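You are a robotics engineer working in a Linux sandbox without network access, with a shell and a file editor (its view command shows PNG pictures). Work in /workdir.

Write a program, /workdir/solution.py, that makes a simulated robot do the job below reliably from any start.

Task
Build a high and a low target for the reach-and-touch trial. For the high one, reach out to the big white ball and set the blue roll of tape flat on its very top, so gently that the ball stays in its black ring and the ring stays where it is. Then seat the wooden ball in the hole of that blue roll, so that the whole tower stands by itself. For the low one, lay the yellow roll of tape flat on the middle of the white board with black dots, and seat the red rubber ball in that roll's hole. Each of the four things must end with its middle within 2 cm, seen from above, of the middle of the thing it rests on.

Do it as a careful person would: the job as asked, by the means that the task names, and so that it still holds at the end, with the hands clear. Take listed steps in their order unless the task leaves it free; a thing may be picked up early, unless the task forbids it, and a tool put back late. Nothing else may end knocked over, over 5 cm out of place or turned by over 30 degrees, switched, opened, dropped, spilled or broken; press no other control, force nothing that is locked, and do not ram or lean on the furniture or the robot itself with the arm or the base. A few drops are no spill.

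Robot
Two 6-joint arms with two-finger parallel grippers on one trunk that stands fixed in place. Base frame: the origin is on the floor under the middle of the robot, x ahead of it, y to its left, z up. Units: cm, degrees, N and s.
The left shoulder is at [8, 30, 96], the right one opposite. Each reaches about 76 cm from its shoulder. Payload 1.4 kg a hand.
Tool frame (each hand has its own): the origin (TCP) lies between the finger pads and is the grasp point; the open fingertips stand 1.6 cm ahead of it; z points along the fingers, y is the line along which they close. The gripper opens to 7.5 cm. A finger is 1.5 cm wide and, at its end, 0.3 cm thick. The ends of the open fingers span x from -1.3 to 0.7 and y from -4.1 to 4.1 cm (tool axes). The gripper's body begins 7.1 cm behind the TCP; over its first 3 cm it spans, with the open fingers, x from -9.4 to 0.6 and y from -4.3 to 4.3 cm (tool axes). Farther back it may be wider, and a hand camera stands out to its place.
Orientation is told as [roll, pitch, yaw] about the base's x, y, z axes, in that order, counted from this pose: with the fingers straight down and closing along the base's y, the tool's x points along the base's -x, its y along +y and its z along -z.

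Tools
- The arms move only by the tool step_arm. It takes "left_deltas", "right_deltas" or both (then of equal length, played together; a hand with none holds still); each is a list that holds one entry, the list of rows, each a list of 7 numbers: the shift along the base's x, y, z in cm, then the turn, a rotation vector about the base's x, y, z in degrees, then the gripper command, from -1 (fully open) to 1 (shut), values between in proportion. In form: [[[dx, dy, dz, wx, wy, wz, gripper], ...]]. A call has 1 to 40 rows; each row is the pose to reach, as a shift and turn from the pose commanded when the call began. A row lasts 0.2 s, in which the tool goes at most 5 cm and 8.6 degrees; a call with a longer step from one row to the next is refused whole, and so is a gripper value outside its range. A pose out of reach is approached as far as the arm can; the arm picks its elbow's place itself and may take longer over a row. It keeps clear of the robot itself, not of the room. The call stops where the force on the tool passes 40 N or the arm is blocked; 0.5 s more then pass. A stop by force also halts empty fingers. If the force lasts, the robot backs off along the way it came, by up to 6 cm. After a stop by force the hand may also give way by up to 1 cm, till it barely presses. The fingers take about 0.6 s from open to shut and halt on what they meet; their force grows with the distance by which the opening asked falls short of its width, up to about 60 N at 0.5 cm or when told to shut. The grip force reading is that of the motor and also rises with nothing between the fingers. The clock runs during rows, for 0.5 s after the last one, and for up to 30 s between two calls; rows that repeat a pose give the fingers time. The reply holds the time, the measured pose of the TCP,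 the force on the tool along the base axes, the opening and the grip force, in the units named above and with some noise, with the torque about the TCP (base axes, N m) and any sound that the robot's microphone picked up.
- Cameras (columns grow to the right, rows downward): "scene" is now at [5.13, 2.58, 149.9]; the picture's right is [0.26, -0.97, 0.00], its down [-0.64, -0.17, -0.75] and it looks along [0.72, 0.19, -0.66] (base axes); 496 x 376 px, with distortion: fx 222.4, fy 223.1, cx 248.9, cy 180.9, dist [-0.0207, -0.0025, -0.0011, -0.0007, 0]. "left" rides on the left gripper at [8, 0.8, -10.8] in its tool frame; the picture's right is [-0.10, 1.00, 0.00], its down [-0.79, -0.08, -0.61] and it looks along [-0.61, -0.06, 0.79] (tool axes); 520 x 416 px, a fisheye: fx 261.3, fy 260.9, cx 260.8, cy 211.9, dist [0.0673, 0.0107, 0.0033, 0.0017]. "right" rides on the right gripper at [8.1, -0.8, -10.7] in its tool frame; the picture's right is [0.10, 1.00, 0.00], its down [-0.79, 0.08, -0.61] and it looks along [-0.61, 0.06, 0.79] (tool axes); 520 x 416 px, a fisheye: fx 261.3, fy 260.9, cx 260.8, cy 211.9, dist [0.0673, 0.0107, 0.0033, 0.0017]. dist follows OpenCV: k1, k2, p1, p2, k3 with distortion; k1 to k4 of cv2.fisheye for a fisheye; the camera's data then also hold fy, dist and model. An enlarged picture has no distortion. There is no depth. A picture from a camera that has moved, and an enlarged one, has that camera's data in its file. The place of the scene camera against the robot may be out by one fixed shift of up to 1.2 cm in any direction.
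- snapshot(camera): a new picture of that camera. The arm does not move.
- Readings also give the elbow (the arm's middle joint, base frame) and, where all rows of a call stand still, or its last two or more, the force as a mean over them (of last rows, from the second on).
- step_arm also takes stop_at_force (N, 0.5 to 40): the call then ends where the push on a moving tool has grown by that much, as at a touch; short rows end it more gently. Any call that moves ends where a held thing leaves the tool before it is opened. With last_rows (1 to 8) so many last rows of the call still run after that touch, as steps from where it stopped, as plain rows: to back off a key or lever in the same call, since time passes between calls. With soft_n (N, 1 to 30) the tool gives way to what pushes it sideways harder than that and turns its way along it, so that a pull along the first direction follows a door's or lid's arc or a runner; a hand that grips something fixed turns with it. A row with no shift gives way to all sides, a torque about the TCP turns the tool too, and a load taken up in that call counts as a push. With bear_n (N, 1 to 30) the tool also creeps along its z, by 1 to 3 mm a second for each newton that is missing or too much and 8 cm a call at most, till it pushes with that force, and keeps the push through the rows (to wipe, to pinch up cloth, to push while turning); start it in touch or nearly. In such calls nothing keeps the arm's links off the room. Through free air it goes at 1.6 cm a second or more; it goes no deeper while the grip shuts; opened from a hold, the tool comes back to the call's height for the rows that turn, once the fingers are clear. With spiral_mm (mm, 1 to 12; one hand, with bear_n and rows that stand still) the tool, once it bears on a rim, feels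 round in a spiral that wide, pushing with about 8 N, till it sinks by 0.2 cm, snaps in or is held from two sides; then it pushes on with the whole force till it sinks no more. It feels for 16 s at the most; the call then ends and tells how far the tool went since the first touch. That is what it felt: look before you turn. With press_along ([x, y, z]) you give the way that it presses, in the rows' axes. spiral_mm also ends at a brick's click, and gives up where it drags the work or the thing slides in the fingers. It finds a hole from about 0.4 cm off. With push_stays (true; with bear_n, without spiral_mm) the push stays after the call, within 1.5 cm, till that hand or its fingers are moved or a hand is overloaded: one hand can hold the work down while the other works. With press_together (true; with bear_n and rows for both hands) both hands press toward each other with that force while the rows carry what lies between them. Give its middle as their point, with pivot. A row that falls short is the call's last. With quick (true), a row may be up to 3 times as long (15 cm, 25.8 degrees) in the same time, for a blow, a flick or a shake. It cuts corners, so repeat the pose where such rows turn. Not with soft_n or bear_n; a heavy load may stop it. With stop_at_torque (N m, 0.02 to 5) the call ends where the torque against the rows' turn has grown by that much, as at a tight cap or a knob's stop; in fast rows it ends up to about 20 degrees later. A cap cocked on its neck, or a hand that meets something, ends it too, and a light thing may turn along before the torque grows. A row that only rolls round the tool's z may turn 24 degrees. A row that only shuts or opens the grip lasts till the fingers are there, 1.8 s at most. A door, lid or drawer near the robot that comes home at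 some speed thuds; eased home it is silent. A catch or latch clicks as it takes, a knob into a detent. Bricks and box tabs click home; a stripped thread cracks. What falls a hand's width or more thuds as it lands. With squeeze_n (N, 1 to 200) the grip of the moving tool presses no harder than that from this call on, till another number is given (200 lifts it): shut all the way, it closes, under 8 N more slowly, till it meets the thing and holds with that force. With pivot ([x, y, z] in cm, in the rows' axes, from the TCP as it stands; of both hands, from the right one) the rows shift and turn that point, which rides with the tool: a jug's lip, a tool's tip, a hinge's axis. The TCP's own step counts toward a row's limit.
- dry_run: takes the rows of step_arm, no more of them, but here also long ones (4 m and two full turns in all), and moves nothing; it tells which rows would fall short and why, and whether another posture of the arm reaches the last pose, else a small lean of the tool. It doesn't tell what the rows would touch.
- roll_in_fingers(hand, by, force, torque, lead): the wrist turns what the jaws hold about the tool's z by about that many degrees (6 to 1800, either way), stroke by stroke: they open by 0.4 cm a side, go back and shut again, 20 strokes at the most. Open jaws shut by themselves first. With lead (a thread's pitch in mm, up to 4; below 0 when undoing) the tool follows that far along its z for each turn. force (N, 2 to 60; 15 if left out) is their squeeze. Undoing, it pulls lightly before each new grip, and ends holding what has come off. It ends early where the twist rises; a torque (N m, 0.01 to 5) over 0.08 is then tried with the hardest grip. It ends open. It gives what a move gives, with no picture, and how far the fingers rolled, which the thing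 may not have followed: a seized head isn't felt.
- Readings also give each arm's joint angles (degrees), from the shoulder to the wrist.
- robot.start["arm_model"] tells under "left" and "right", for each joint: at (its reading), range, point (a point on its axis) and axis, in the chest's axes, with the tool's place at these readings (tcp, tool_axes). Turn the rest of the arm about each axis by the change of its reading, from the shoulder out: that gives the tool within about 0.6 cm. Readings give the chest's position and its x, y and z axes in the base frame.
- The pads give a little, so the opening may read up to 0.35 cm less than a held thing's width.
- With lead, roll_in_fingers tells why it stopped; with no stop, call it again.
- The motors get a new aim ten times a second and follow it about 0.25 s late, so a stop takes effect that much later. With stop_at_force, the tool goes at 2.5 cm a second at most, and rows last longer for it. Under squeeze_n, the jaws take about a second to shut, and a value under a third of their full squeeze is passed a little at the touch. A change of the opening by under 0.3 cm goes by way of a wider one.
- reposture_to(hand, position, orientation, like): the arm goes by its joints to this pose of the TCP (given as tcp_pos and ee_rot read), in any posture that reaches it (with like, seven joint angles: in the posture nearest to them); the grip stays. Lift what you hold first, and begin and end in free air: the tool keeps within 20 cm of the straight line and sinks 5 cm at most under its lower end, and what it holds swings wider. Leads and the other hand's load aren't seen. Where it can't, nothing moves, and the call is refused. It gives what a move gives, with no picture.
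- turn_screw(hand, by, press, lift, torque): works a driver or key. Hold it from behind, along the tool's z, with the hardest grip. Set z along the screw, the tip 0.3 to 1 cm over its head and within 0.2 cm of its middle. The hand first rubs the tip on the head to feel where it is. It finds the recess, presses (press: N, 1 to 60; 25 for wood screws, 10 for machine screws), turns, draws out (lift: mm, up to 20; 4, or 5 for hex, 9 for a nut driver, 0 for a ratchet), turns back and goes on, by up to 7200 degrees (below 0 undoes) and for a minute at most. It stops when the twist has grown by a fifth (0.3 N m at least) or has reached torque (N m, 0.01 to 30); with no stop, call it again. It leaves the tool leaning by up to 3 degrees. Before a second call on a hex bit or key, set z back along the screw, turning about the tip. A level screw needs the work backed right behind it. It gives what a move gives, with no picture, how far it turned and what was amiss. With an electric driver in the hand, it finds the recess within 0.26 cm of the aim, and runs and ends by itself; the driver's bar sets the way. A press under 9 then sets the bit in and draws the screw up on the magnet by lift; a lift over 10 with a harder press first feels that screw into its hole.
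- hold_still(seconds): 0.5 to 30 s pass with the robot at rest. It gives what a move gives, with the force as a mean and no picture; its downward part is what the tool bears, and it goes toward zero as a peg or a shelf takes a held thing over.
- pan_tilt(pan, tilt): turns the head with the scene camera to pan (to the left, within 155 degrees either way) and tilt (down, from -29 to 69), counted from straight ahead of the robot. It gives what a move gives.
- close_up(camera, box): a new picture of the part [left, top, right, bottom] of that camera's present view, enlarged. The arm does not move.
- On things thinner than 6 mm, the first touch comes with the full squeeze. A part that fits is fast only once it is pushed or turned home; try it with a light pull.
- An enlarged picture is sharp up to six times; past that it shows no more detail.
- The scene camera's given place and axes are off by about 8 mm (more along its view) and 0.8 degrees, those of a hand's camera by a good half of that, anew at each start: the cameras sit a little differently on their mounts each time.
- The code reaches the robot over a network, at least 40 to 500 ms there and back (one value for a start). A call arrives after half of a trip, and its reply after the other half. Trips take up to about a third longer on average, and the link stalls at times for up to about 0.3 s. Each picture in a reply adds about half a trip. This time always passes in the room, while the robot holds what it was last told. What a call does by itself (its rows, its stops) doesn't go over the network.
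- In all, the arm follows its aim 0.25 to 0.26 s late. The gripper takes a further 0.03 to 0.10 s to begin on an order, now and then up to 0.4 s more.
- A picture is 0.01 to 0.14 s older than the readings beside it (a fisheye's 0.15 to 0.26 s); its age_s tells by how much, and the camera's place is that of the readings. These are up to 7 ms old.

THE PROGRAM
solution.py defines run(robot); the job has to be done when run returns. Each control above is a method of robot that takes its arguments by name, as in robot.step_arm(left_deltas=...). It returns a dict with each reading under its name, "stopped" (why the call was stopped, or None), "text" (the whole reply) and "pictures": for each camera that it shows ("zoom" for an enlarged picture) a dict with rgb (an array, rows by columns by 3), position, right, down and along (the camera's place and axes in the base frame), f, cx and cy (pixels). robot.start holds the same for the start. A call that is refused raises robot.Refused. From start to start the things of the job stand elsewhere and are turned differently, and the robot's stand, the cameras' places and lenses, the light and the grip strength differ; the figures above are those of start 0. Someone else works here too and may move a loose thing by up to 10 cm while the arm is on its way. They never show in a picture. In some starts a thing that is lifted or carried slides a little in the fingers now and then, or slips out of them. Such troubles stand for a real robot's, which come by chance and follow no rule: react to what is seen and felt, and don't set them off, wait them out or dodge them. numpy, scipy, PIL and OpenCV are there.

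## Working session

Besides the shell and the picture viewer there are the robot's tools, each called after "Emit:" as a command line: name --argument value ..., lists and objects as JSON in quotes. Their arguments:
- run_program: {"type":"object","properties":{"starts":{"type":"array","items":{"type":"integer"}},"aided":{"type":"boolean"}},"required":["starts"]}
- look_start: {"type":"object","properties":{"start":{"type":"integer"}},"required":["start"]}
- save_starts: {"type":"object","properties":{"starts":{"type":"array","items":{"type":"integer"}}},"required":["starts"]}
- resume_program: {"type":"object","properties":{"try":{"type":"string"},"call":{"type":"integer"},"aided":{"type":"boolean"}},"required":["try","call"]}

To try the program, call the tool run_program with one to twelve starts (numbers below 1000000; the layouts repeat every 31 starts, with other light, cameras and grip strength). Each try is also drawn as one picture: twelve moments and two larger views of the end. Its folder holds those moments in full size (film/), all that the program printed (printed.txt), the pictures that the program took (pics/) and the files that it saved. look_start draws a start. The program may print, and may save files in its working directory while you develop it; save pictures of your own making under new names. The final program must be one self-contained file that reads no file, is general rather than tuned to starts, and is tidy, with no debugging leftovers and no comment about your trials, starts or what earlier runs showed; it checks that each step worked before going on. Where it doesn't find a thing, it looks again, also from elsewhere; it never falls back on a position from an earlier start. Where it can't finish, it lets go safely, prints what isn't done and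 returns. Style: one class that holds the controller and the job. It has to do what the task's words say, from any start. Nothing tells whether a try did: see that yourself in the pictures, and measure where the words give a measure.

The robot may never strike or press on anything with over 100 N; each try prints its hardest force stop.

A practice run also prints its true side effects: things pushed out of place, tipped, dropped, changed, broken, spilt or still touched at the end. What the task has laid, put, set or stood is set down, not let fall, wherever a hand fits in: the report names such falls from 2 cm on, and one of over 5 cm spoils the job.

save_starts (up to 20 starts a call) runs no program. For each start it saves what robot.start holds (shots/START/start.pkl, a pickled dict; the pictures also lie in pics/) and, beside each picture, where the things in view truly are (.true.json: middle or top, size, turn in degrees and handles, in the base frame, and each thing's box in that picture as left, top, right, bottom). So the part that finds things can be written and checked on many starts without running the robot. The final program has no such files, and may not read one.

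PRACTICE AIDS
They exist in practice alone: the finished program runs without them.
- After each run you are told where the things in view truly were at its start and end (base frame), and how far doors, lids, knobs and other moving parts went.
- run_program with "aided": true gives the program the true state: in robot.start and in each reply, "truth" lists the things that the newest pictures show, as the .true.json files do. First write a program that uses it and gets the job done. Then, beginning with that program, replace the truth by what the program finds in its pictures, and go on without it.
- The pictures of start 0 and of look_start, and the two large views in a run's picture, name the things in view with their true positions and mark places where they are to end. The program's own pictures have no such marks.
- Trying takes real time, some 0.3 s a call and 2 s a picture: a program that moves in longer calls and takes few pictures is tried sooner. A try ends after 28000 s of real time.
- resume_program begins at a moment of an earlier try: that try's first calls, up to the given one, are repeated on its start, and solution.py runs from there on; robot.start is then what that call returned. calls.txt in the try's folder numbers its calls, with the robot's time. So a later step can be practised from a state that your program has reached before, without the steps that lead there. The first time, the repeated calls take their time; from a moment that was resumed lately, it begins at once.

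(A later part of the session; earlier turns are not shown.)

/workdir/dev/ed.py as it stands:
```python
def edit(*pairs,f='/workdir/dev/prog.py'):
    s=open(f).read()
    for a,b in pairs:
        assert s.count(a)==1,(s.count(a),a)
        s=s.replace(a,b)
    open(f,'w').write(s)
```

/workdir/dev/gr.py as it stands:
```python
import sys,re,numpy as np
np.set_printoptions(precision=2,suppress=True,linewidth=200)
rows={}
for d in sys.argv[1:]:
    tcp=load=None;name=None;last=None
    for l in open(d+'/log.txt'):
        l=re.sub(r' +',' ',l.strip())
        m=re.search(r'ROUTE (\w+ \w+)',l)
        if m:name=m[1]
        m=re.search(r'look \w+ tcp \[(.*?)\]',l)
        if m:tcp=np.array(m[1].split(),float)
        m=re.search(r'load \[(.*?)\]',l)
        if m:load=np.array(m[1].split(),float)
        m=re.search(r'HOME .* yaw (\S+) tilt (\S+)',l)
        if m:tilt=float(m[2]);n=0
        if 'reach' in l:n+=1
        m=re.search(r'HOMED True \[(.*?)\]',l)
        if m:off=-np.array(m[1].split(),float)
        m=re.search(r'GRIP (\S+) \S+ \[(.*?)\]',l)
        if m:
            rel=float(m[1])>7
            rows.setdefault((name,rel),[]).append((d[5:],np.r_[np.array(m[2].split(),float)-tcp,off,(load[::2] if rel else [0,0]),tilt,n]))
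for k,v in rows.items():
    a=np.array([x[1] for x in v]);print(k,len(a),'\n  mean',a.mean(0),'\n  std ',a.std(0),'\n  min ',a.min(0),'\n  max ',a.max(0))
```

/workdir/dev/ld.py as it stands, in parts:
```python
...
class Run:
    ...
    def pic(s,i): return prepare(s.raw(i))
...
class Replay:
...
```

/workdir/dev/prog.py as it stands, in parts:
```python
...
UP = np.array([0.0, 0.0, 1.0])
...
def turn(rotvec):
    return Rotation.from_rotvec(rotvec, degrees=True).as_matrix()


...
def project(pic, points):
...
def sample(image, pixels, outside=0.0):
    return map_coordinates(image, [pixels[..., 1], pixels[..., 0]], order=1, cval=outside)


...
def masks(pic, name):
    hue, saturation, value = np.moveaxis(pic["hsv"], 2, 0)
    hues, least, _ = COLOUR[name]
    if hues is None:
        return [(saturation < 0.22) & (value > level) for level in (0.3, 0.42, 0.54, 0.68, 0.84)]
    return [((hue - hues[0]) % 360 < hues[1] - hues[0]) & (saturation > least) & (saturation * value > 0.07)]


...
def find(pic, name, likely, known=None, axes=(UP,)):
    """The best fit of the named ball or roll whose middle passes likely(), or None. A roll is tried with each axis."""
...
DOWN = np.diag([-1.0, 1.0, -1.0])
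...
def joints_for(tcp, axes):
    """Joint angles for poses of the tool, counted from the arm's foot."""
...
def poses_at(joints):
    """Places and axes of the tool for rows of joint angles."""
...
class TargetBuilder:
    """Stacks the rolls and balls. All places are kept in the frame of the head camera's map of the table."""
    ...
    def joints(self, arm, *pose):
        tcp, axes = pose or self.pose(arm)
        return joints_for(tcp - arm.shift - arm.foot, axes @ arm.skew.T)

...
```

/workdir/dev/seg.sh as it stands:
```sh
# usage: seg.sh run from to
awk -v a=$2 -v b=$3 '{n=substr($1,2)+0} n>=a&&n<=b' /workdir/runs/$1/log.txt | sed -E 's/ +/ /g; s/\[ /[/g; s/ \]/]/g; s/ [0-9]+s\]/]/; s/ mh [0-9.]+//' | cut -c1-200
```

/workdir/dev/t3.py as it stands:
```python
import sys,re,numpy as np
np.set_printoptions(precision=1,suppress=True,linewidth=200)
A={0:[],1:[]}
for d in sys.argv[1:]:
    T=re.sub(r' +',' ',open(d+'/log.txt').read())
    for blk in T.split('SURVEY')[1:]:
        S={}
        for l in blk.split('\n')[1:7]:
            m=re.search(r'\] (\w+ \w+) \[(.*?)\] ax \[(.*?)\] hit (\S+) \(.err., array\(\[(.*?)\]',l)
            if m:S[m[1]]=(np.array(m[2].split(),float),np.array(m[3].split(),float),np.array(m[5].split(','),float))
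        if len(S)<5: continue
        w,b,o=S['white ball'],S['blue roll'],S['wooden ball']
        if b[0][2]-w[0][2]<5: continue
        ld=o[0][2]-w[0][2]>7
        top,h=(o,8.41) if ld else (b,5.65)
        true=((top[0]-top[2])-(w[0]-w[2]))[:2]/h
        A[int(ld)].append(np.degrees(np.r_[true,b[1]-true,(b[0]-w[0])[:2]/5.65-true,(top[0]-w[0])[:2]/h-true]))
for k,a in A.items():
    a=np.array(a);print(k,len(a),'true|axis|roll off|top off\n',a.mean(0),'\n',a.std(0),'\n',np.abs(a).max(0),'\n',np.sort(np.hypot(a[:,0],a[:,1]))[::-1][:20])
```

Emit:
run_program --starts '[120,122,123,125,126,127]' --aided true

```text
start 120: the program ran to its end; ended at 411 s after 241 calls; force stops 0; side effects: none; picture: runs/015_start120/film.png
truly, at the start (base frame, cm): insulating tape middle [45.9, -21.3, 85.9], turned -154.0 degrees; white ball middle [66.0, -27.0, 90.2], turned -90.0 degrees; wooden ball middle [40.0, -12.0, 87.5], turned -90.0 degrees; insulating tape middle [49.8, 13.5, 85.9], turned -45.0 degrees; dot calibration board middle [49.0, -2.0, 85.3], turned -90.0 degrees; red ball middle [37.0, 15.0, 88.0], turned -90.0 degrees; speed dial middle [57.8, 17.0, 91.0], turned to -50.0 degrees (shut -50.0, open 50.0); touch probe middle [41.0, 48.9, 86.0], turned -90.0 degrees; rubber ball ring middle [66.0, -27.0, 85.7], turned -90.0 degrees; zero button middle [57.9, -6.5, 90.9], slid to -0.0 (shut 0.0, open 0.4); reset button middle [68.0, 43.5, 89.9], slid to -0.0 (shut 0.0, open 0.4); touch meter switch middle [58.3, 2.8, 91.0], turned to 25.0 degrees (shut -25.0, open 25.0); turntable platter middle [72.5, 23.2, 90.6], turned to 0.0 degrees (shut 0.0, open 360.0); roll timer switch middle [67.3, 50.5, 90.0], turned to -25.0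 degrees (shut -25.0, open 25.0); touch meter cup middle [71.0, -2.0, 92.0], slid to 0.0 (shut -0.1, open 0.6)
truly, at the end (base frame, cm): insulating tape middle [66.1, -27.2, 95.9], turned -161.0 degrees; white ball middle [66.0, -27.0, 90.2], turned -90.0 degrees; wooden ball middle [66.1, -27.2, 98.6], turned -104.0 degrees; insulating tape middle [48.9, -2.1, 86.5], turned -53.0 degrees; dot calibration board middle [49.0, -2.0, 85.3], turned -90.0 degrees; red ball middle [48.9, -2.1, 89.9], turned -112.0 degrees; touch probe middle [41.0, 48.9, 86.0], turned -90.0 degrees; reset button middle [68.0, 43.5, 89.9], slid to -0.0 (shut 0.0, open 0.4); speed dial middle [57.8, 17.0, 91.0], turned to -50.0 degrees (shut -50.0, open 50.0); rubber ball ring middle [66.0, -27.0, 85.7], turned -90.0 degrees; blue ball middle [60.2, 72.5, 88.2], turned -90.0 degrees; ball tray middle [64.0, 72.5, 86.3], turned -90.0 degrees
truly, parts that move: speed dial turns from -50 (shut) to 50 (open) degrees: -50 at the start, -50 to -50 on the way, -50 at the end; zero button slides from 0 (shut) to 4 (open) mm: -0 at the start, -0 to -0 on the way, -0 at the end; reset button slides from 0 (shut) to 4 (open) mm: -0 at the start, -0 to -0 on the way, -0 at the end; touch meter switch turns from -25 (shut) to 25 (open) degrees: 25 at the start, 25 to 25 on the way, 25 at the end; turntable platter turns from 0 (shut) to 360 (open) degrees: 0 at the start, 0 to 0 on the way, 0 at the end; roll timer switch turns from -25 (shut) to 25 (open) degrees: -25 at the start, -25 to -25 on the way, -25 at the end; touch meter cup slides from -1 (shut) to 6 (open) mm: 0 at the start, 0 to 0 on the way, 0 at the end; turntable switch turns from -25 (shut) to 25 (open) degrees: -25 at the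 start, -25 to -25 on the way, -25 at the end

start 122: the program ran to its end; ended at 492 s after 302 calls; force stops 0; side effects: none; picture: runs/015_start122/film.png
truly, at the start (base frame, cm): insulating tape middle [60.7, -17.0, 85.9], turned -80.0 degrees; white ball middle [71.0, -22.0, 90.2], turned -90.0 degrees; wooden ball middle [45.0, -7.0, 87.5], turned -90.0 degrees; insulating tape middle [52.7, 16.8, 85.9], turned -123.0 degrees; dot calibration board middle [54.0, 3.0, 85.3], turned -90.0 degrees; red ball middle [42.0, 20.0, 88.0], turned -90.0 degrees; speed dial middle [62.8, 22.0, 91.0], turned to -50.0 degrees (shut -50.0, open 50.0); touch probe middle [46.0, 53.9, 86.0], turned -90.0 degrees; touch meter switch middle [63.3, 7.8, 91.0], turned to 25.0 degrees (shut -25.0, open 25.0); rubber ball ring middle [71.0, -22.0, 85.7], turned -90.0 degrees; zero button middle [62.9, -1.5, 90.9], slid to -0.0 (shut 0.0, open 0.4); turntable platter middle [77.5, 28.2, 90.6], turned to 0.0 degrees (shut 0.0, open 360.0); reset button middle [73.0, 48.5, 89.9], slid to -0.0 (shut 0.0, open 0.4); roll timer switch middle [72.3, 55.5, 90.0], turned to -25.0 degrees (shut -25.0, open 25.0)
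truly, at the end (base frame, cm): insulating tape middle [71.0, -22.0, 95.9], turned -148.0 degrees; white ball middle [71.0, -22.0, 90.2], turned -90.0 degrees; wooden ball middle [70.9, -22.0, 98.6], turned -118.0 degrees; insulating tape middle [53.9, 2.9, 86.5], turned -108.0 degrees; dot calibration board middle [54.0, 3.0, 85.3], turned -90.0 degrees; red ball middle [53.9, 2.9, 89.9], turned -105.0 degrees; touch probe middle [46.0, 53.9, 86.0], turned -90.0 degrees; speed dial middle [62.8, 22.0, 91.0], turned to -50.0 degrees (shut -50.0, open 50.0); reset button middle [73.0, 48.5, 89.9], slid to -0.0 (shut 0.0, open 0.4)
truly, parts that move: speed dial turns from -50 (shut) to 50 (open) degrees: -50 at the start, -50 to -50 on the way, -50 at the end; touch meter switch turns from -25 (shut) to 25 (open) degrees: 25 at the start, 25 to 25 on the way, 25 at the end; zero button slides from 0 (shut) to 4 (open) mm: -0 at the start, -0 to -0 on the way, -0 at the end; turntable platter turns from 0 (shut) to 360 (open) degrees: 0 at the start, 0 to 0 on the way, 0 at the end; reset button slides from 0 (shut) to 4 (open) mm: -0 at the start, -0 to -0 on the way, -0 at the end; roll timer switch turns from -25 (shut) to 25 (open) degrees: -25 at the start, -25 to -25 on the way, -25 at the end; turntable switch turns from -25 (shut) to 25 (open) degrees: -25 at the start, -25 to -25 on the way, -25 at the end; touch meter cup slides from -1 (shut) to 6 (open) mm: 0 at the start, 0 to 0 on the way, 0 at the end
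Trouble: the right hand does not get to its aim.

start 123: the program ran to its end; ended at 530 s after 269 calls; force stops 0; side effects: none; picture: runs/015_start123/film.png
truly, at the start (base frame, cm): insulating tape middle [53.2, -14.5, 85.9], turned -104.0 degrees; white ball middle [66.0, -22.0, 90.2], turned -90.0 degrees; wooden ball middle [40.0, -7.0, 87.5], turned -90.0 degrees; insulating tape middle [50.0, 18.2, 85.9], turned -151.0 degrees; dot calibration board middle [49.0, 3.0, 85.3], turned -90.0 degrees; red ball middle [37.0, 20.0, 88.0], turned -90.0 degrees; speed dial middle [57.8, 22.0, 91.0], turned to -50.0 degrees (shut -50.0, open 50.0); rubber ball ring middle [66.0, -22.0, 85.7], turned -90.0 degrees; touch probe middle [41.0, 53.9, 86.0], turned -90.0 degrees; touch meter switch middle [58.3, 7.8, 91.0], turned to 25.0 degrees (shut -25.0, open 25.0); turntable platter middle [72.5, 28.2, 90.6], turned to 0.0 degrees (shut 0.0, open 360.0); reset button middle [68.0, 48.5, 89.9], slid to -0.0 (shut 0.0, open 0.4); zero button middle [57.9, -1.5, 90.9], slid to -0.0 (shut 0.0, open 0.4); roll timer switch middle [67.3, 55.5, 90.0], turned to -25.0 degrees (shut -25.0, open 25.0); touch meter cup middle [71.0, 3.0, 92.0], slid to 0.0 (shut -0.1, open 0.6)
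truly, at the end (base frame, cm): insulating tape middle [66.2, -22.0, 95.9], turned -147.0 degrees; white ball middle [66.0, -22.0, 90.2], turned -90.0 degrees; wooden ball middle [66.2, -22.0, 98.6], turned -111.0 degrees; insulating tape middle [48.9, 2.9, 86.5], turned 168.0 degrees; dot calibration board middle [49.0, 3.0, 85.3], turned -90.0 degrees; red ball middle [48.9, 2.9, 89.9], turned -105.0 degrees; touch probe middle [41.0, 53.9, 86.0], turned -90.0 degrees; turntable switch middle [57.2, 37.0, 90.5], turned to -25.0 degrees (shut -25.0, open 25.0); speed dial middle [57.8, 22.0, 91.0], turned to -50.0 degrees (shut -50.0, open 50.0); reset button middle [68.0, 48.5, 89.9], slid to -0.0 (shut 0.0, open 0.4); roll timer switch middle [67.3, 55.5, 90.0], turned to -25.0 degrees (shut -25.0, open 25.0); turntable platter middle [72.5, 28.2, 90.6], turned to 0.0 degrees (shut 0.0, open 360.0); rubber ball ring middle [66.0, -22.0, 85.7], turned -90.0 degrees; touch meter switch middle [58.3, 7.8, 91.0], turned to 25.0 degrees (shut -25.0, open 25.0); blue ball middle [60.2, 77.5, 88.2], turned -90.0 degrees
truly, parts that move: speed dial turns from -50 (shut) to 50 (open) degrees: -50 at the start, -50 to -50 on the way, -50 at the end; touch meter switch turns from -25 (shut) to 25 (open) degrees: 25 at the start, 25 to 25 on the way, 25 at the end; turntable platter turns from 0 (shut) to 360 (open) degrees: 0 at the start, 0 to 0 on the way, 0 at the end; reset button slides from 0 (shut) to 4 (open) mm: -0 at the start, -0 to -0 on the way, -0 at the end; zero button slides from 0 (shut) to 4 (open) mm: -0 at the start, -0 to -0 on the way, -0 at the end; roll timer switch turns from -25 (shut) to 25 (open) degrees: -25 at the start, -25 to -25 on the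 way, -25 at the end; touch meter cup slides from -1 (shut) to 6 (open) mm: 0 at the start, 0 to 0 on the way, 0 at the end; turntable switch turns from -25 (shut) to 25 (open) degrees: -25 at the start, -25 to -25 on the way, -25 at the end

start 125: the program ran to its end; ended at 377 s after 225 calls; force stops 0; side effects: none; picture: runs/015_start125/film.png
truly, at the start (base frame, cm): insulating tape middle [50.3, -16.1, 85.9], turned -152.0 degrees; white ball middle [71.0, -22.0, 90.2], turned -90.0 degrees; wooden ball middle [45.0, -7.0, 87.5], turned -90.0 degrees; insulating tape middle [51.0, 20.1, 85.9], turned 68.0 degrees; dot calibration board middle [54.0, 3.0, 85.3], turned -90.0 degrees; red ball middle [42.0, 20.0, 88.0], turned -90.0 degrees; speed dial middle [62.8, 22.0, 91.0], turned to -50.0 degrees (shut -50.0, open 50.0); touch probe middle [46.0, 53.9, 86.0], turned -90.0 degrees; rubber ball ring middle [71.0, -22.0, 85.7], turned -90.0 degrees; touch meter switch middle [63.3, 7.8, 91.0], turned to 25.0 degrees (shut -25.0, open 25.0); zero button middle [62.9, -1.5, 90.9], slid to -0.0 (shut 0.0, open 0.4); turntable platter middle [77.5, 28.2, 90.6], turned to 0.0 degrees (shut 0.0, open 360.0); reset button middle [73.0, 48.5, 89.9], slid to -0.0 (shut 0.0, open 0.4); roll timer switch middle [72.3, 55.5, 90.0], turned to -25.0 degrees (shut -25.0, open 25.0)
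truly, at the end (base frame, cm): insulating tape middle [70.9, -21.9, 95.9], turned -158.0 degrees; white ball middle [71.0, -22.0, 90.2], turned -90.0 degrees; wooden ball middle [70.8, -21.8, 98.6], turned -101.0 degrees; insulating tape middle [53.7, 3.0, 86.5], turned 64.0 degrees; dot calibration board middle [54.0, 3.0, 85.3], turned -90.0 degrees; red ball middle [53.7, 3.0, 89.9], turned -105.0 degrees; touch probe middle [46.0, 53.9, 86.0], turned -90.0 degrees; speed dial middle [62.8, 22.0, 91.0], turned to -50.0 degrees (shut -50.0, open 50.0); reset button middle [73.0, 48.5, 89.9], slid to -0.0 (shut 0.0, open 0.4)
truly, parts that move: speed dial turns from -50 (shut) to 50 (open) degrees: -50 at the start, -50 to -50 on the way, -50 at the end; touch meter switch turns from -25 (shut) to 25 (open) degrees: 25 at the start, 25 to 25 on the way, 25 at the end; zero button slides from 0 (shut) to 4 (open) mm: -0 at the start, -0 to -0 on the way, -0 at the end; turntable platter turns from 0 (shut) to 360 (open) degrees: 0 at the start, 0 to 0 on the way, 0 at the end; reset button slides from 0 (shut) to 4 (open) mm: -0 at the start, -0 to -0 on the way, -0 at the end; roll timer switch turns from -25 (shut) to 25 (open) degrees: -25 at the start, -25 to -25 on the way, -25 at the end; turntable switch turns from -25 (shut) to 25 (open) degrees: -25 at the start, -25 to -25 on the way, -25 at the end; touch meter cup slides from -1 (shut) to 6 (open) mm: 0 at the start, 0 to 0 on the way, 0 at the end

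start 126: the program ran to its end; ended at 454 s after 272 calls; force stops 0; side effects: none; picture: runs/015_start126/film.png
truly, at the start (base frame, cm): insulating tape middle [60.2, -12.4, 85.9], turned -74.0 degrees; white ball middle [71.0, -22.0, 90.2], turned -90.0 degrees; wooden ball middle [45.0, -7.0, 87.5], turned -90.0 degrees; insulating tape middle [42.6, 11.3, 85.9], turned -18.0 degrees; dot calibration board middle [54.0, 3.0, 85.3], turned -90.0 degrees; red ball middle [42.0, 20.0, 88.0], turned -90.0 degrees; turntable switch middle [62.2, 37.0, 90.5], turned to -25.0 degrees (shut -25.0, open 25.0); speed dial middle [62.8, 22.0, 91.0], turned to -50.0 degrees (shut -50.0, open 50.0); touch probe middle [46.0, 53.9, 86.0], turned -90.0 degrees; touch meter switch middle [63.3, 7.8, 91.0], turned to 25.0 degrees (shut -25.0, open 25.0); rubber ball ring middle [71.0, -22.0, 85.7], turned -90.0 degrees; zero button middle [62.9, -1.5, 90.9], slid to -0.0 (shut 0.0, open 0.4); turntable platter middle [77.5, 28.2, 90.6], turned to 0.0 degrees (shut 0.0, open 360.0); reset button middle [73.0, 48.5, 89.9], slid to -0.0 (shut 0.0, open 0.4); roll timer switch middle [72.3, 55.5, 90.0], turned to -25.0 degrees (shut -25.0, open 25.0)
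truly, at the end (base frame, cm): insulating tape middle [70.7, -22.1, 95.9], turned -91.0 degrees; white ball middle [71.0, -22.0, 90.2], turned -90.0 degrees; wooden ball middle [70.6, -22.2, 98.6], turned -111.0 degrees; insulating tape middle [54.1, 2.8, 86.5], turned -33.0 degrees; dot calibration board middle [54.0, 3.0, 85.3], turned -90.0 degrees; red ball middle [54.1, 2.8, 89.9], turned -105.0 degrees; touch probe middle [46.0, 53.9, 86.0], turned -90.0 degrees; turntable switch middle [62.2, 37.0, 90.5], turned to -25.0 degrees (shut -25.0, open 25.0); speed dial middle [62.8, 22.0, 91.0], turned to -50.0 degrees (shut -50.0, open 50.0); reset button middle [73.0, 48.5, 89.9], slid to -0.0 (shut 0.0, open 0.4); roll timer switch middle [72.3, 55.5, 90.0], turned to -25.0 degrees (shut -25.0, open 25.0)
truly, parts that move: turntable switch turns from -25 (shut) to 25 (open) degrees: -25 at the start, -25 to -25 on the way, -25 at the end; speed dial turns from -50 (shut) to 50 (open) degrees: -50 at the start, -50 to -50 on the way, -50 at the end; touch meter switch turns from -25 (shut) to 25 (open) degrees: 25 at the start, 25 to 25 on the way, 25 at the end; zero button slides from 0 (shut) to 4 (open) mm: -0 at the start, -0 to -0 on the way, -0 at the end; turntable platter turns from 0 (shut) to 360 (open) degrees: 0 at the start, 0 to 0 on the way, 0 at the end; reset button slides from 0 (shut) to 4 (open) mm: -0 at the start, -0 to -0 on the way, -0 at the end; roll timer switch turns from -25 (shut) to 25 (open) degrees: -25 at the start, -25 to -25 on the way, -25 at the end; touch meter cup slides from -1 (shut) to 6 (open) mm: 0 at the start, 0 to 0 on the way, 0 at the end

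start 127: the program ran to its end; ended at 676 s after 419 calls; force stops 0; side effects: none; picture: runs/015_start127/film.png
truly, at the start (base frame, cm): insulating tape middle [57.9, -15.9, 85.9], turned 53.0 degrees; white ball middle [71.0, -17.0, 90.2], turned -90.0 degrees; wooden ball middle [45.0, -2.0, 87.5], turned -90.0 degrees; insulating tape middle [56.1, 25.3, 85.9], turned 173.0 degrees; dot calibration board middle [54.0, 8.0, 85.3], turned -90.0 degrees; red ball middle [42.0, 25.0, 88.0], turned -90.0 degrees; speed dial middle [62.8, 27.0, 91.0], turned to -50.0 degrees (shut -50.0, open 50.0); turntable switch middle [62.2, 42.0, 90.5], turned to -25.0 degrees (shut -25.0, open 25.0); rubber ball ring middle [71.0, -17.0, 85.7], turned -90.0 degrees; touch probe middle [46.0, 58.9, 86.0], turned -90.0 degrees; touch meter switch middle [63.3, 12.8, 91.0], turned to 25.0 degrees (shut -25.0, open 25.0); zero button middle [62.9, 3.5, 90.9], slid to -0.0 (shut 0.0, open 0.4)
truly, at the end (base frame, cm): insulating tape middle [70.9, -17.1, 95.9], turned 37.0 degrees; white ball middle [71.0, -17.0, 90.2], turned -90.0 degrees; wooden ball middle [70.9, -17.1, 98.6], turned -108.0 degrees; insulating tape middle [54.0, 7.9, 86.5], turned 121.0 degrees; dot calibration board middle [54.0, 8.0, 85.3], turned -90.0 degrees; red ball middle [54.0, 7.9, 89.9], turned -113.0 degrees; touch probe middle [46.0, 58.9, 86.0], turned -90.0 degrees; speed dial middle [62.8, 27.0, 91.0], turned to -50.0 degrees (shut -50.0, open 50.0); reset button middle [73.0, 53.5, 89.9], slid to -0.0 (shut 0.0, open 0.4); roll timer switch middle [72.3, 60.5, 90.0], turned to -25.0 degrees (shut -25.0, open 25.0); touch meter switch middle [63.3,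 12.8, 91.0], turned to 25.0 degrees (shut -25.0, open 25.0)
truly, parts that move: speed dial turns from -50 (shut) to 50 (open) degrees: -50 at the start, -50 to -50 on the way, -50 at the end; turntable switch turns from -25 (shut) to 25 (open) degrees: -25 at the start, -25 to -25 on the way, -25 at the end; touch meter switch turns from -25 (shut) to 25 (open) degrees: 25 at the start, 25 to 25 on the way, 25 at the end; zero button slides from 0 (shut) to 4 (open) mm: -0 at the start, -0 to -0 on the way, -0 at the end; reset button slides from 0 (shut) to 4 (open) mm: -0 at the start, -0 to -0 on the way, -0 at the end; roll timer switch turns from -25 (shut) to 25 (open) degrees: -25 at the start, -25 to -25 on the way, -25 at the end; touch meter cup slides from -1 (shut) to 6 (open) mm: 0 at the start, 0 to 0 on the way, 0 at the end; turntable platter turns from 0 (shut) to 360 (open) degrees: 0 at the start, 0 to 0 on the way, 0 at the end
Trouble: the yellow roll is not where it was.
Trouble: the yellow roll is not where it was.
Trouble: the yellow roll is not where it was.
Trouble: the yellow roll is not where it was.
```

```bash
cd /workdir; python3 dev/ev.py runs/015* | cut -c1-700; python3 dev/gr.py runs/015* | grep -v -e min -e max;  python3 dev/t3.py runs/015*
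```

```text
015_start120 | bl rel@49[0. 0. -0.4] | wo rel@82[0. -0.2 -0.5] [92 150s] FORCED REDO | wo spot | bl | wo | ye | re
015_start122 | bl rel@60[-0.1 0. -0.3] | wo rel@89[0. 0.1 -0.4] [99 154s] FORCED REDO | wo spot | bl WHITE BALL@148[0.1 0. 0.1] SLIDE@149[0.4 -0. 0.3 1.4] WHITE BALL@150[-0.1 0. -0.1] WHITE BALL@152[0. 0. 0.1] WHITE BALL@153[0. 0. -0.1] [155 252s] TROUBLE the right hand does not get to its aim SLIDE@159[0.1 -0. 0.1 -7.2] [159 259s] HOMED False [0.54 -0.21 -2.93] | bl rel@201[0. -0.1 -0.3] | wo rel@236[0. 0. -0.3] | ye | re
015_start123 | bl | bl | wo rel@116[-0.1 0. -0.3] [127 236s] FORCED REDO | wo spot BLUE ROLL@134[-0.1 0.2 0. ] | bl WHITE BALL@163[0. 0. 0.1] WHITE BALL@164[0. 0. -0.1] WHITE BALL@173[0. 0. 0.1] WHITE BALL@174[0. 0. -0.1] | wo | ye | re rel@260[0.1 0.1 -0.3]
015_start125 | bl | wo rel@70[0. -0.1 -0.3] [80 136s] FORCED REDO | wo spot | bl SLIDE@121[-0.1 0. -0.1 -3.2] | wo rel@158[-0.2 0. -0.4] | ye | re
015_start126 | bl spot rel@46[0. 0.1 -0.3] | bl | wo rel@109[0. -0.1 -0.4] [120 194s] FORCED REDO | wo spot rel@142[0.1 0.1 -0.3] | bl | wo | ye rel@235[0. 0.1 -0.3] | re rel@263[0.1 0.1 -0.3]
015_start127 | bl rel@46[0.1 0. -0.3] | bl rel@77[0. 0.1 -0.4] | wo [117 186s] FORCED REDO | wo spot | bl | wo rel@205[-0.1 0. -0.5] | ye rel@234[0. 0. -0.3] | re [259 425s] TROUBLE the yellow roll is not where it was | re [297 485s] TROUBLE the yellow roll is not where it was | re [335 544s] TROUBLE the yellow roll is not where it was | re [373 603s] TROUBLE the yellow roll is not where it was | re rel@410[0.1 0.1 -0.3]
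('blue roll', False) 16 
  mean [ 0.05  0.02  0.09 -0.01  0.02 -0.03  0.    0.   55.62  3.  ] 
  std  [0.05 0.08 0.12 0.08 0.11 0.12 0.   0.   7.04 1.12] 
('blue roll', True) 16 
  mean [ 0.09  0.03  0.16 -0.03 -0.01  0.17  0.48  0.82 55.94  3.62] 
  std  [0.08 0.04 0.17 0.05 0.09 0.11 0.24 0.21 6.43 0.86] 
('wooden ball', False) 18 
  mean [ 0.03 -0.01  0.04  0.    0.04  0.02  0.    0.   39.72  2.56] 
  std  [ 0.07  0.06  0.08  0.08  0.11  0.12  0.    0.   14.09  1.01] 
('wooden ball', True) 18 
  mean [ 0.12  0.01  0.15 -0.03 -0.02  0.14 -0.02  0.28 48.89  3.94] 
  std  [ 0.07  0.06  0.19  0.1   0.09  0.11  0.15  0.1  13.9   1.31] 
('yellow roll', False) 6 
  mean [ 0.01 -0.    0.02 -0.01  0.02 -0.    0.    0.   30.    2.  ] 
  std  [0.05 0.05 0.12 0.06 0.03 0.08 0.   0.   6.45 0.  ] 
('yellow roll', True) 6 
  mean [ 0.07 -0.02  0.07 -0.06 -0.08  0.11  0.04  1.19 30.    3.  ] 
  std  [0.06 0.07 0.1  0.07 0.04 0.08 0.16 0.11 6.45 0.  ] 
('red ball', False) 10 
  mean [ 0.01  0.01  0.02  0.06 -0.06 -0.04  0.    0.   30.    2.  ] 
  std  [0.04 0.04 0.04 0.07 0.06 0.09 0.   0.   0.   0.  ] 
('red ball', True) 10 
  mean [ 0.1  -0.07  0.14 -0.04 -0.01  0.09 -0.05  0.19 30.5   3.7 ] 
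  std  [0.12 0.07 0.14 0.07 0.1  0.05 0.05 0.08 1.5  0.9 ] 
0 21 true|axis|roll off|top off
 [-0.8 -0.6 -0.5  0.1 -0.2 -0.  -0.2 -0. ] 
 [1.  1.4 0.4 0.3 0.4 0.3 0.4 0.3] 
 [3.  3.1 1.3 0.6 0.7 0.6 0.7 0.6] 
 [4.3 3.3 2.9 2.8 2.3 2.3 2.3 2.3 2.  1.4 1.4 1.4 1.4 1.1 1.1 1.1 1.  1.  1.  1. ]
1 28 true|axis|roll off|top off
 [-0.6 -0.5 -1.2  0.3  0.1 -0.  -0.3  0.1] 
 [1.1 0.9 0.4 0.3 0.3 0.2 0.5 0.3] 
 [2.8 2.  2.  0.9 0.6 0.3 1.8 0.9] 
 [3.1 3.  3.  2.5 2.2 2.  1.9 1.9 1.5 1.5 1.5 1.4 1.4 1.4 1.4 1.4 1.3 1.  1.  1. ]
```

```bash
cd /workdir; sh dev/seg.sh 015_start127 243 259 | cut -c1-170; cd dev; python3 ld.py 015_start127 4 0.66 253 255 257 259
```

```text
[244] SURVEY level 85.27 missing set()
[244] wooden ball [71.26 -16.45 98.88] ax [0. 0.] hit 0.72 ('err', array([-0.09, -0.09, 0.01])) ('seat off', array([0.02, 0.01, 0.]))
[244] blue roll [71.32 -16.43 96.12] ax [-0.03 -0.01] hit 0.58 ('err', array([-0.03, -0.08, -0.05])) ('seat off', array([-0.03, -0.07, 0.]))
[244] red ball [42.42 25.72 88.27] ax [0. 0.] hit 1.00 ('err', array([-0.04, -0.03, 0.])) 
[244] yellow roll [54.33 8.57 86.82] ax [-0. -0.] hit 0.96 ('err', array([-0.02, -0.08, 0.05])) ('seat off', array([-0.13, -0.18, 0.]))
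[244] board [54.45 8.75 85.87] ax [0. -0.] hit 1.00 ('err', array([0., 0., 0.])) 
[244] white ball [71.35 -16.37 90.47] ax [0. 0.] hit 0.70 ('err', array([-0.11, -0.11, 0.])) 
[244] ROUTE red ball left yaw -7 tilt 30 spot None cpu 0.1
[244] HOME None -> red ball yaw -7 tilt 30 [42.18 25.75 88.48] q [-8.55 6.91 108.73 20.99 1.23 4.16] room 7.4
[246] look left tcp [40.74 25.73 94.57] skew [1.05 -0.45 3.44] shift [0.22 0.85 0.38] w 7.49 
[246] re[-0. -0.01 0.01]1.00 ye[0.08 -0.04 -0.06]0.62
[247] reach [41.63 25.81 91.29] err [-0.02 -0.14 0.12] [0.01 0.02 0.15] calls 1
[248] look left tcp [41.61 25.64 91.44] skew [1.02 -0.44 3.44] shift [0.23 0.83 0.4] w 7.49 
[248] re[-0. 0.01 -0.01]1.00
[249] reach [42.18 25.75 88.48] err [0.01 -0.05 0.02] [0.13 0.13 0.21] calls 1
[250] look left tcp [42.19 25.63 88.5] skew [1.03 -0.53 3.45] shift [0.23 0.76 0.39] w 7.49 
[250] re[-0.01 0.04 0.01]1.00 wo[0.34 -0.36 0.01]0.52
[250] HOMED True [-0.02 0.16 -0.]
[251] TRUE red ball [42. 24.9 88.] moved [0. -0.1 0.]
[251] GRIP 5.93 18.1 [42.24 25.64 88.51]
[252] TRUE red ball [40.3 25.1 93.7] moved [-1.7 0.2 5.7]
[253] look left tcp [40.48 26. 94.2] skew [1.11 -0.38 3.48] shift [0.09 0.82 0.35] w 5.93 load [-0.02 -0.01 0.25] tilt -180.0 side 0.0 hit 1.00
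[253] ye[0.43 -0.3 -0.16]0.81
[253] HOME red ball -> yellow roll yaw -30 tilt 30 [54.2 8.65 90.59] q [-24.34 42.16 53.03 41.48 -1.69 -1.44] room 8.4
[254] TRUE red ball [53.1 8.7 95.6] moved [12.8 -16.4 1.9]
[255] look left tcp [53.46 9.54 96.08] skew [0.88 -0.43 3.63] shift [0.42 1.08 0.23] w 5.93 load [-0.01 -0.01 0.24] tilt -180.0 side 0.0 hit 1.00
[255] bo[-0.02 -0.01 0.01]1.00
[256] TRUE red ball [52.9 8.3 101.2] moved [-0.2 -0.4 5.6]
[257] look left tcp [53.17 9.16 101.66] skew [0.74 -0.56 3.7] shift [0.37 1.04 0.19] w 5.93 load [-0.02 -0.02 0.26] tilt -180.0 side 0.0 hit 1.00
[257] bo[0.01 0.01 0.01]1.00
[258] TRUE red ball [47.5 11.2 102.1] moved [-5.4 2.9 0.9]
[259] look left tcp [47.79 12.1 102.59] skew [0.77 -0.61 3.81] shift [0.24 0.81 0.17] w 5.93 load [-0.02 -0.02 0.24] tilt -180.0 side 0.0 hit 0.98
[259] bo[0.02 0.03 0.]1.00
[259] TROUBLE the yellow roll is not where it was
[259] HOME red ball -> None yaw -7 tilt 30 [42.27 25.79 88.48] q [-7.89 7.63 107.68 21.58 0.94 4.16] room 7.4
```

View /workdir/pics/a.png

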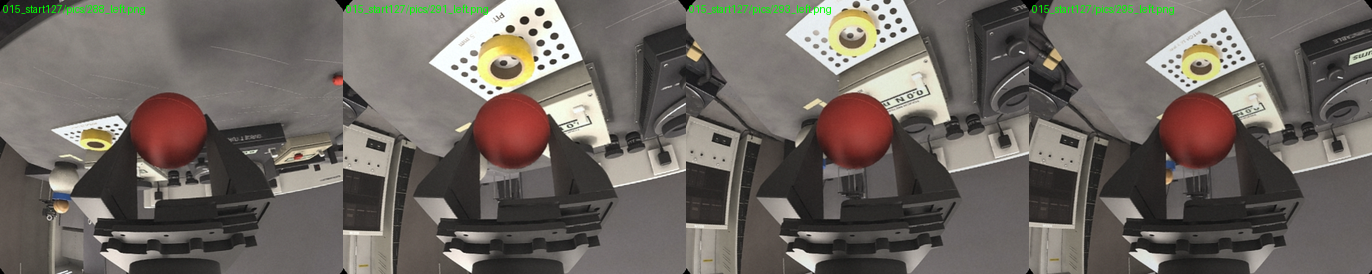

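```bash
cd /workdir/dev; cat > t1.py <<'E'
from ld import *
import prog,sys
r=Run('015_start127');ims=[]
for i in (255,257,259):
    p=r.pic(i);g=np.array([54.0,7.7,86.55])
    print(np.median(p['rgb']/p['img'],axis=(0,1)))
    def snd(pic,name,fit):
        body=project(pic,fit['body']);print('  ',fit['centre'],fit['seen'],round(fit['hit'],2),[np.round(np.percentile(sample(pic['hsv'][...,k],body),[10,50,90]),2) for k in range(3)],so(pic,name,fit));return so(pic,name,fit)
    so=sound;prog.sound=snd
    print(i,find(p,'yellow roll',lambda c,s:True,dict(centre=g,axis=UP)) is not None)
    ims.append(np.vstack([p['rgb'][:160,150:370,::-1],np.dstack([masks(p,'yellow roll')[0][:160,150:370]*255]*3)]))
cv2.imwrite('/workdir/pics/a.png',cv2.resize(np.hstack(ims).astype(np.uint8),None,fx=1.8,fy=1.8))
E
python3 t1.py
```

```text
[1.03 0.99 0.95]
   [53.6   7.23 86.35] 1.0 1.0 [array([45.02, 49.18, 68.2 ]), array([0.28, 0.46, 0.65]), array([0.77, 0.89, 1.  ])] True
   [53.61  7.71 86.05] 1.0 0.39 [array([44.92, 50.23, 63.02]), array([0.23, 0.33, 0.59]), array([0.72, 0.9 , 0.96])] False
   [57.78  4.25 84.82] 1.0 0.23 [array([ 39.7 ,  66.12, 203.28]), array([0.06, 0.11, 0.4 ]), array([0.44, 0.95, 1.01])] False
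255 True
[1.03 0.99 0.95]
   [53.52  7.24 86.35] 1.0 0.98 [array([48.89, 68.33, 71.04]), array([0.28, 0.35, 0.53]), array([0.8 , 0.91, 0.93])] False
   [54.08  7.32 81.74] 0.8888888888888888 0.16 [array([ 46.15,  60.24, 204.99]), array([0.03, 0.11, 0.39]), array([0.73, 0.82, 0.97])] False
257 False
[1.03 0.99 0.95]
   [53.88  7.77 86.23] 1.0 0.96 [array([46.55, 58.41, 69.15]), array([0.26, 0.38, 0.59]), array([0.7 , 0.79, 0.89])] False
   [54.39  7.41 83.49] 1.0 0.35 [array([39.47, 46.84, 68.26]), array([0.08, 0.33, 0.47]), array([0.58, 0.66, 0.89])] False
259 False
```

View /workdir/pics/a.png

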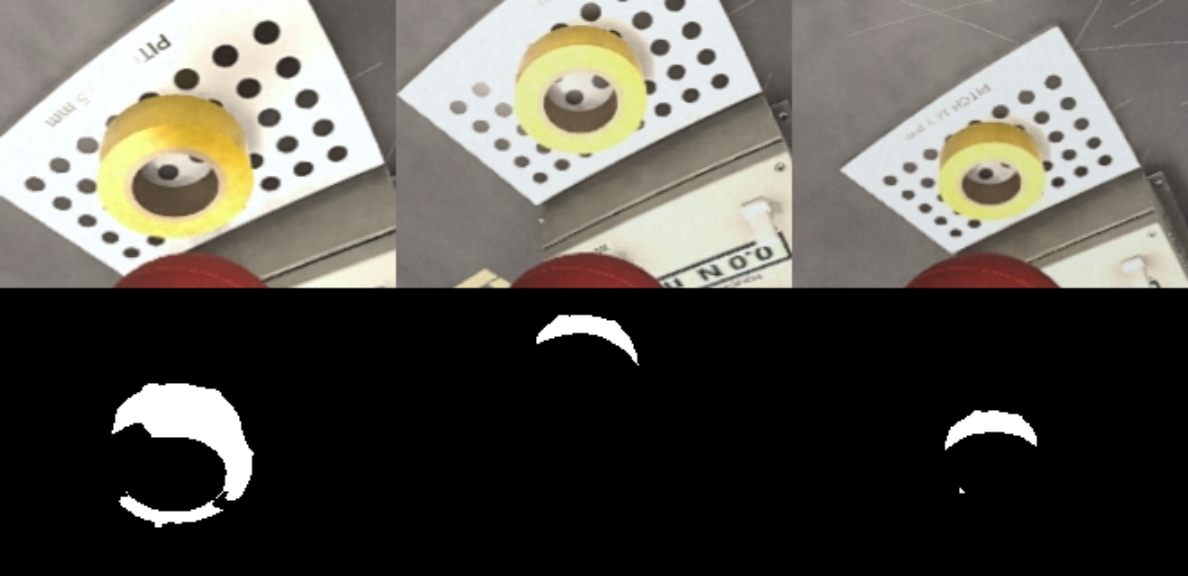

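```bash
cd /workdir/dev; cat > e.py <<'E'
from ed import edit
edit(
("""# Hue range, least saturation, and the mix of red, green and blue that peaks on the thing.
COLOUR = {
    "red ball": ((345, 375), 0.38, (1.0, -0.5, -0.5)),
    "wooden ball": ((18, 42), 0.27, (1.0, 0.0, -1.0)),
    "yellow roll": ((42, 66), 0.40, (0.5, 0.5, -1.0)),
    "blue roll": ((205, 238), 0.30, (-0.8, -0.2, 1.0)),
    "white ball": (None, None, (0.34, 0.33, 0.33)),
}
""","""# Lowest hue, highest hue and least saturation of a thing in plain light, and in glare.
COLOURS = {
    "red ball": ((345, 375, 0.38), (340, 375, 0.2)),
    "wooden ball": ((18, 42, 0.27), (18, 56, 0.15)),
    "yellow roll": ((42, 66, 0.4), (40, 82, 0.18)),
    "blue roll": ((205, 238, 0.3), (195, 245, 0.16)),
}

# The mix of red, green and blue that peaks on a thing.
MIX = {"red ball": (1, -0.5, -0.5), "wooden ball": (1, 0, -1), "yellow roll": (0.5, 0.5, -1),
       "blue roll": (-0.8, -0.2, 1), "white ball": (0.34, 0.33, 0.33)}
"""),
("""    hues, least, _ = COLOUR[name]
    if hues is None:
""","""    if name not in COLOURS:
"""),
("""    return [((hue - hues[0]) % 360 < hues[1] - hues[0]) & (saturation > least) & (saturation * value > 0.07)]""",
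"""    return [((hue - low) % 360 < high - low) & (saturation > least) & (saturation * value > 0.07)
            for low, high, least in COLOURS[name]]"""),
("np.float32(COLOUR[name][2]), outline, np.zeros(3)","np.float32(MIX[name]), outline, np.zeros(3)"),
("np.float32(COLOUR[name][2]), outline, np.zeros(5)","np.float32(MIX[name]), outline, np.zeros(5)"),
("""    return len(body) < 3 or sample(masks(pic, name)[0].astype(np.float32), body).mean() > 0.5""",
"""    shades = masks(pic, name)[:2 if fit["hit"] > max(0.4, 0.8 * fit["seen"]) else 1]
    return len(body) < 3 or any(sample(mask.astype(np.float32), body).mean() > 0.5 for mask in shades)"""),
('"""Whether a fit lies on edges for most of its outline and has the thing\'s colour within."""',
 '"""Whether a fit lies mostly on edges and has the thing\'s colour within, which may be pale if the fit is close."""'),
("""    axes = turn(np.outer(np.degrees(swing), UP)) @ Rotation.from_euler("YXZ", np.c_[pitch, yaw, roll]).as_matrix() @ DOWN
""","""    wrist = Rotation.from_euler("YXZ", np.c_[pitch, yaw, roll]).as_matrix()
    axes = turn(np.outer(np.degrees(swing), UP)) @ wrist @ DOWN
"""),
)
E
python3 e.py; cd ..; sh dev/seg.sh 015_start122 140 160 | cut -c1-165 | grep -v -e "ax \[" | sed 's/skew \[[^]]*\] //'
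```

```text
[140] TRUE blue roll [66.2 -22.9 100.8] moved [-4.6 -0.7 4.9]
[141] look right tcp [66.33 -23.05 102.29] shift [0.46 0.39 -0.03] w 5.94 load [0.69 0.01 0.96] tilt 55.3 side -0.1 hit 1.00
[141] wh[-0.03 -0.03 0.05]0.62
[141] HOME blue roll -> white ball yaw -0 tilt 55 [71.2 -22.29 97.4] q [6.54 50.69 35.41 24.13 -1.44 -4.23] room 9.5
[142] TRUE blue roll [66.9 -22.6 102.2] moved [0.7 0.3 1.4]
[143] look right tcp [67.2 -22.62 103.68] shift [0.54 0.27 0.07] w 5.94 load [0.69 0.01 0.96] tilt 55.2 side -0.1 hit 1.00
[143] wh[-0.02 0.04 -0.03]0.57
[144] TRUE blue roll [70.4 -22.2 98.8] moved [3.5 0.4 -3.4]
[144] reach [70.63 -22.32 100.17] err [0.06 0.04 0.09] [-0.07 0.02 -0.11] calls 1
[145] look right tcp [70.67 -22.29 100.27] shift [0.52 0.26 0.08] w 5.94 load [0.69 0.01 0.94] tilt 55.1 side -0.1 hit 1.00
[145] wh[0.01 0. -0.01]0.54
[146] TRUE blue roll [70.6 -22.1 96.6] moved [0.2 0.1 -2.2]
[146] reach [70.99 -22.28 98.46] err [-0.09 -0.04 -0.45] [0.06 0.52 -0.14] calls 1
[147] look right tcp [70.88 -22.26 98.01] shift [0.5 0.32 0.08] w 5.94 load [0.69 0.01 0.96] tilt 55.3 side -0.1 hit 1.00
[147] wh[0.01 -0.03 -0.]0.51
[148] TRUE blue roll [71.2 -22. 96.1] moved [0.6 0.1 -0.5]
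[148] TRUE white ball [71.1 -22. 90.3] moved [0.1 0. 0.1]
[148] reach [71.17 -22.28 97.51] err [0.27 -0.06 0.42] [-0.04 -0.98 -0.06] calls 1
[149] look right tcp [71.37 -22.27 97.85] shift [0.43 0.39 0.01] w 5.92 load [1.09 0. 1.23] tilt 56.7 side 0.6 hit 0.79
[149] wh[0.07 -0.07 0.07]0.44
[150] TRUE blue roll [70.8 -22. 96.4] moved [-0.4 0. 0.3]
[150] TRUE white ball [71. -22. 90.2] moved [-0.1 0. -0.1]
[150] reach [71.26 -22.35 98.06] err [-0.25 0.13 0.12] [-0.22 0.51 0.14] calls 1
[151] look right tcp [71.06 -22.23 98.24] shift [0.48 0.38 0.07] w 5.92 load [1.08 0.01 1.24] tilt 56.7 side 0.6 hit 0.80
[151] wh[-0.06 0.02 -0.05]0.48
[152] TRUE blue roll [71. -22. 95.9] moved [0.2 0. -0.5]
[152] TRUE white ball [71. -22. 90.3] moved [0. 0. 0.1]
[152] reach [71.19 -22.34 98.] err [0.05 0.04 -0.08] [0.38 -0.29 0.16] calls 1
[153] TRUE white ball [71. -22. 90.2] moved [0. 0. -0.1]
[153] look right tcp [71.18 -22.27 97.85] shift [0.43 0.4 0.] w 5.92 load [1.08 0.01 1.24] tilt 56.6 side 0.6 hit 0.82
[153] wh[0.07 -0.02 0.07]0.47
[154] TRUE blue roll [71.1 -22.2 96.7] moved [0.1 -0.2 0.8]
[154] reach [71.25 -22.36 98.07] err [0.06 -0.11 0.39] [-0.35 -0.1 -0.12] calls 1
[155] look right tcp [71.38 -22.47 98.54] shift [0.49 0.4 0.08] w 5.92 load [1.09 0. 1.22] tilt 56.8 side 0.5 hit 0.78
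[155] wh[-0.08 -0.01 -0.08]0.49
[155] TROUBLE the right hand does not get to its aim
[155] HOME blue roll -> None yaw -0 tilt 55 [70.92 -22.49 97.88] q [6.28 49.79 36.04 24.57 -1.04 -4.24] room 2.2
[156] TRUE blue roll [66.5 -22.6 101.3] moved [-4.6 -0.4 4.6]
[157] look right tcp [66.76 -22.57 103.1] shift [0.5 0.24 0.] w 5.92 load [1.08 0.01 1.24] tilt 56.6 side 0.6 hit 0.72
[157] wh[-0.01 0.06 0.03]0.62
[158] TRUE blue roll [70.1 -22. 99.] moved [3.6 0.6 -2.3]
[158] reach [70.34 -22.56 100.69] err [-0.01 0.07 0.37] [0.11 -0.53 0.03] calls 1
[159] look right tcp [70.35 -22.28 101.08] shift [0.52 0.45 0.03] w 5.92 load [1.18 0. 1.32] tilt 49.4 side 0.1 hit 1.00
[159] wh[-0.01 -0.06 -0.01]0.53
[159] HOMED False [0.54 -0.21 -2.93]
[159] HOME blue roll -> None yaw -0 tilt 55 [70.89 -22.49 98.16] q [6.12 49.47 35.99 24.8 -0.49 -4.09] room 2.4
[160] TRUE blue roll [66.5 -22.5 101.6] moved [-3.6 -0.5 2.6]
```

```bash
cd /workdir/dev; cat > t4.py <<'E'
from ld import *
import sys
# per step_arm call: aim (integrated from the deltas) and measured joints
out=[]
for d in sys.argv[1:]:
    d=os.path.basename(d);r=Replay(d);b=TargetBuilder(r);prev={}
    for i,(n,k,rep) in enumerate(r.r.C,1):
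        if n=='step_arm':
            arm=b.arms['right_deltas' in k];rows=np.array(k[arm.side+'_deltas'][0])
            q0=b.joints(arm);b.reading=rep;q1=b.joints(arm)
            t,a=poses_at([arm.aim]);aims=joints_for(t[0]+rows[:,:3],turn(rows[:,3:6])@a[0])
            out.append(dict(d=d,i=i,side=arm.side,a0=arm.aim,aims=aims,q0=q0,q1=q1,t=rep['t'],w=rep[arm.side+'_grip_width'],grip=np.ptp(rows[:,6])>0))
            arm.aim=aims[-1]
            if 'out of reach' in rep['text'] or rep['stopped']: arm.aim=q1
        elif 'left_tcp_pos' in rep and out and n=='snapshot' and k['camera']==out[-1]['side']:
            b.reading=rep;out[-1].setdefault('q2',b.joints(arm))
pickle.dump(out,open('t4.pkl','wb'))
for o in out:
    if o['d']=='015_start122' and 140<=o['i']<=170: print(o['i'],len(o['aims']),'daim',(o['aims'][-1]-o['a0'])[1:4],'dq',(o['q1']-o['q0'])[1:4],'lag',(o['aims'][-1]-o['q1'])[1:4],'q2' in o and (o['q2']-o['q1'])[1:4])
E
python3 t4.py ../runs/015* ../runs/011*
```

```text
140 17 daim [-13.44   7.9    5.24] dq [-12.31   7.95   5.26] lag [-1.08  0.28 -0.36] False
142 7 daim [  7.27 -15.61  12.98] dq [  5.49 -14.36  12.25] lag [ 0.69 -0.96  0.37] False
144 16 daim [ 10.79 -10.95   0.54] dq [ 11.16 -11.82   1.08] lag [ 0.33 -0.09 -0.17] False
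146 7 daim [ 0.27  4.49 -4.58] dq [ 0.39  4.14 -4.05] lag [ 0.21  0.26 -0.71] False
148 4 daim [ 0.3   0.97 -1.79] dq [ 0.24  0.82 -2.55] lag [0.27 0.41 0.05] False
150 4 daim [ 0.94 -3.73  3.67] dq [ 0.77 -3.29  4.12] lag [ 0.44 -0.04 -0.39] False
152 3 daim [-1.77  2.38 -2.36] dq [-0.61  2.45 -2.71] lag [-0.72 -0.11 -0.04] False
154 3 daim [ 2.2  -3.    2.36] dq [ 1.1  -3.6   2.79] lag [ 0.38  0.49 -0.47] False
156 13 daim [-14.72  11.74   1.86] dq [-12.98  11.37   2.59] lag [-1.36  0.86 -1.2 ] False
158 14 daim [ 11.42 -11.89   0.64] dq [  9.49 -10.6   -0.46] lag [ 0.57 -0.43 -0.11] False
160 8 daim [-11.43  10.66   0.69] dq [-9.7  10.01  0.77] lag [-1.16  0.22 -0.19] False
162 14 daim [ 11.53 -11.7    0.19] dq [  9.36 -10.16  -0.47] lag [ 1.01 -1.33  0.47] False
164 8 daim [ 1.06  3.52 -3.72] dq [ 1.39  2.55 -2.75] lag [ 0.68 -0.36 -0.5 ] False
166 4 daim [ 0.03  1.73 -2.29] dq [ 0.4   0.36 -1.25] lag [ 0.31  1.01 -1.53] False
168 3 daim [-1.77  1.36 -0.98] dq [-0.47  2.17 -2.13] lag [-0.99  0.2  -0.38] False
170 5 daim [ 0.7 -0.4  0.3] dq [ 0.01  0.07 -0.08] lag [-0.3  -0.28 -0.  ] False
```

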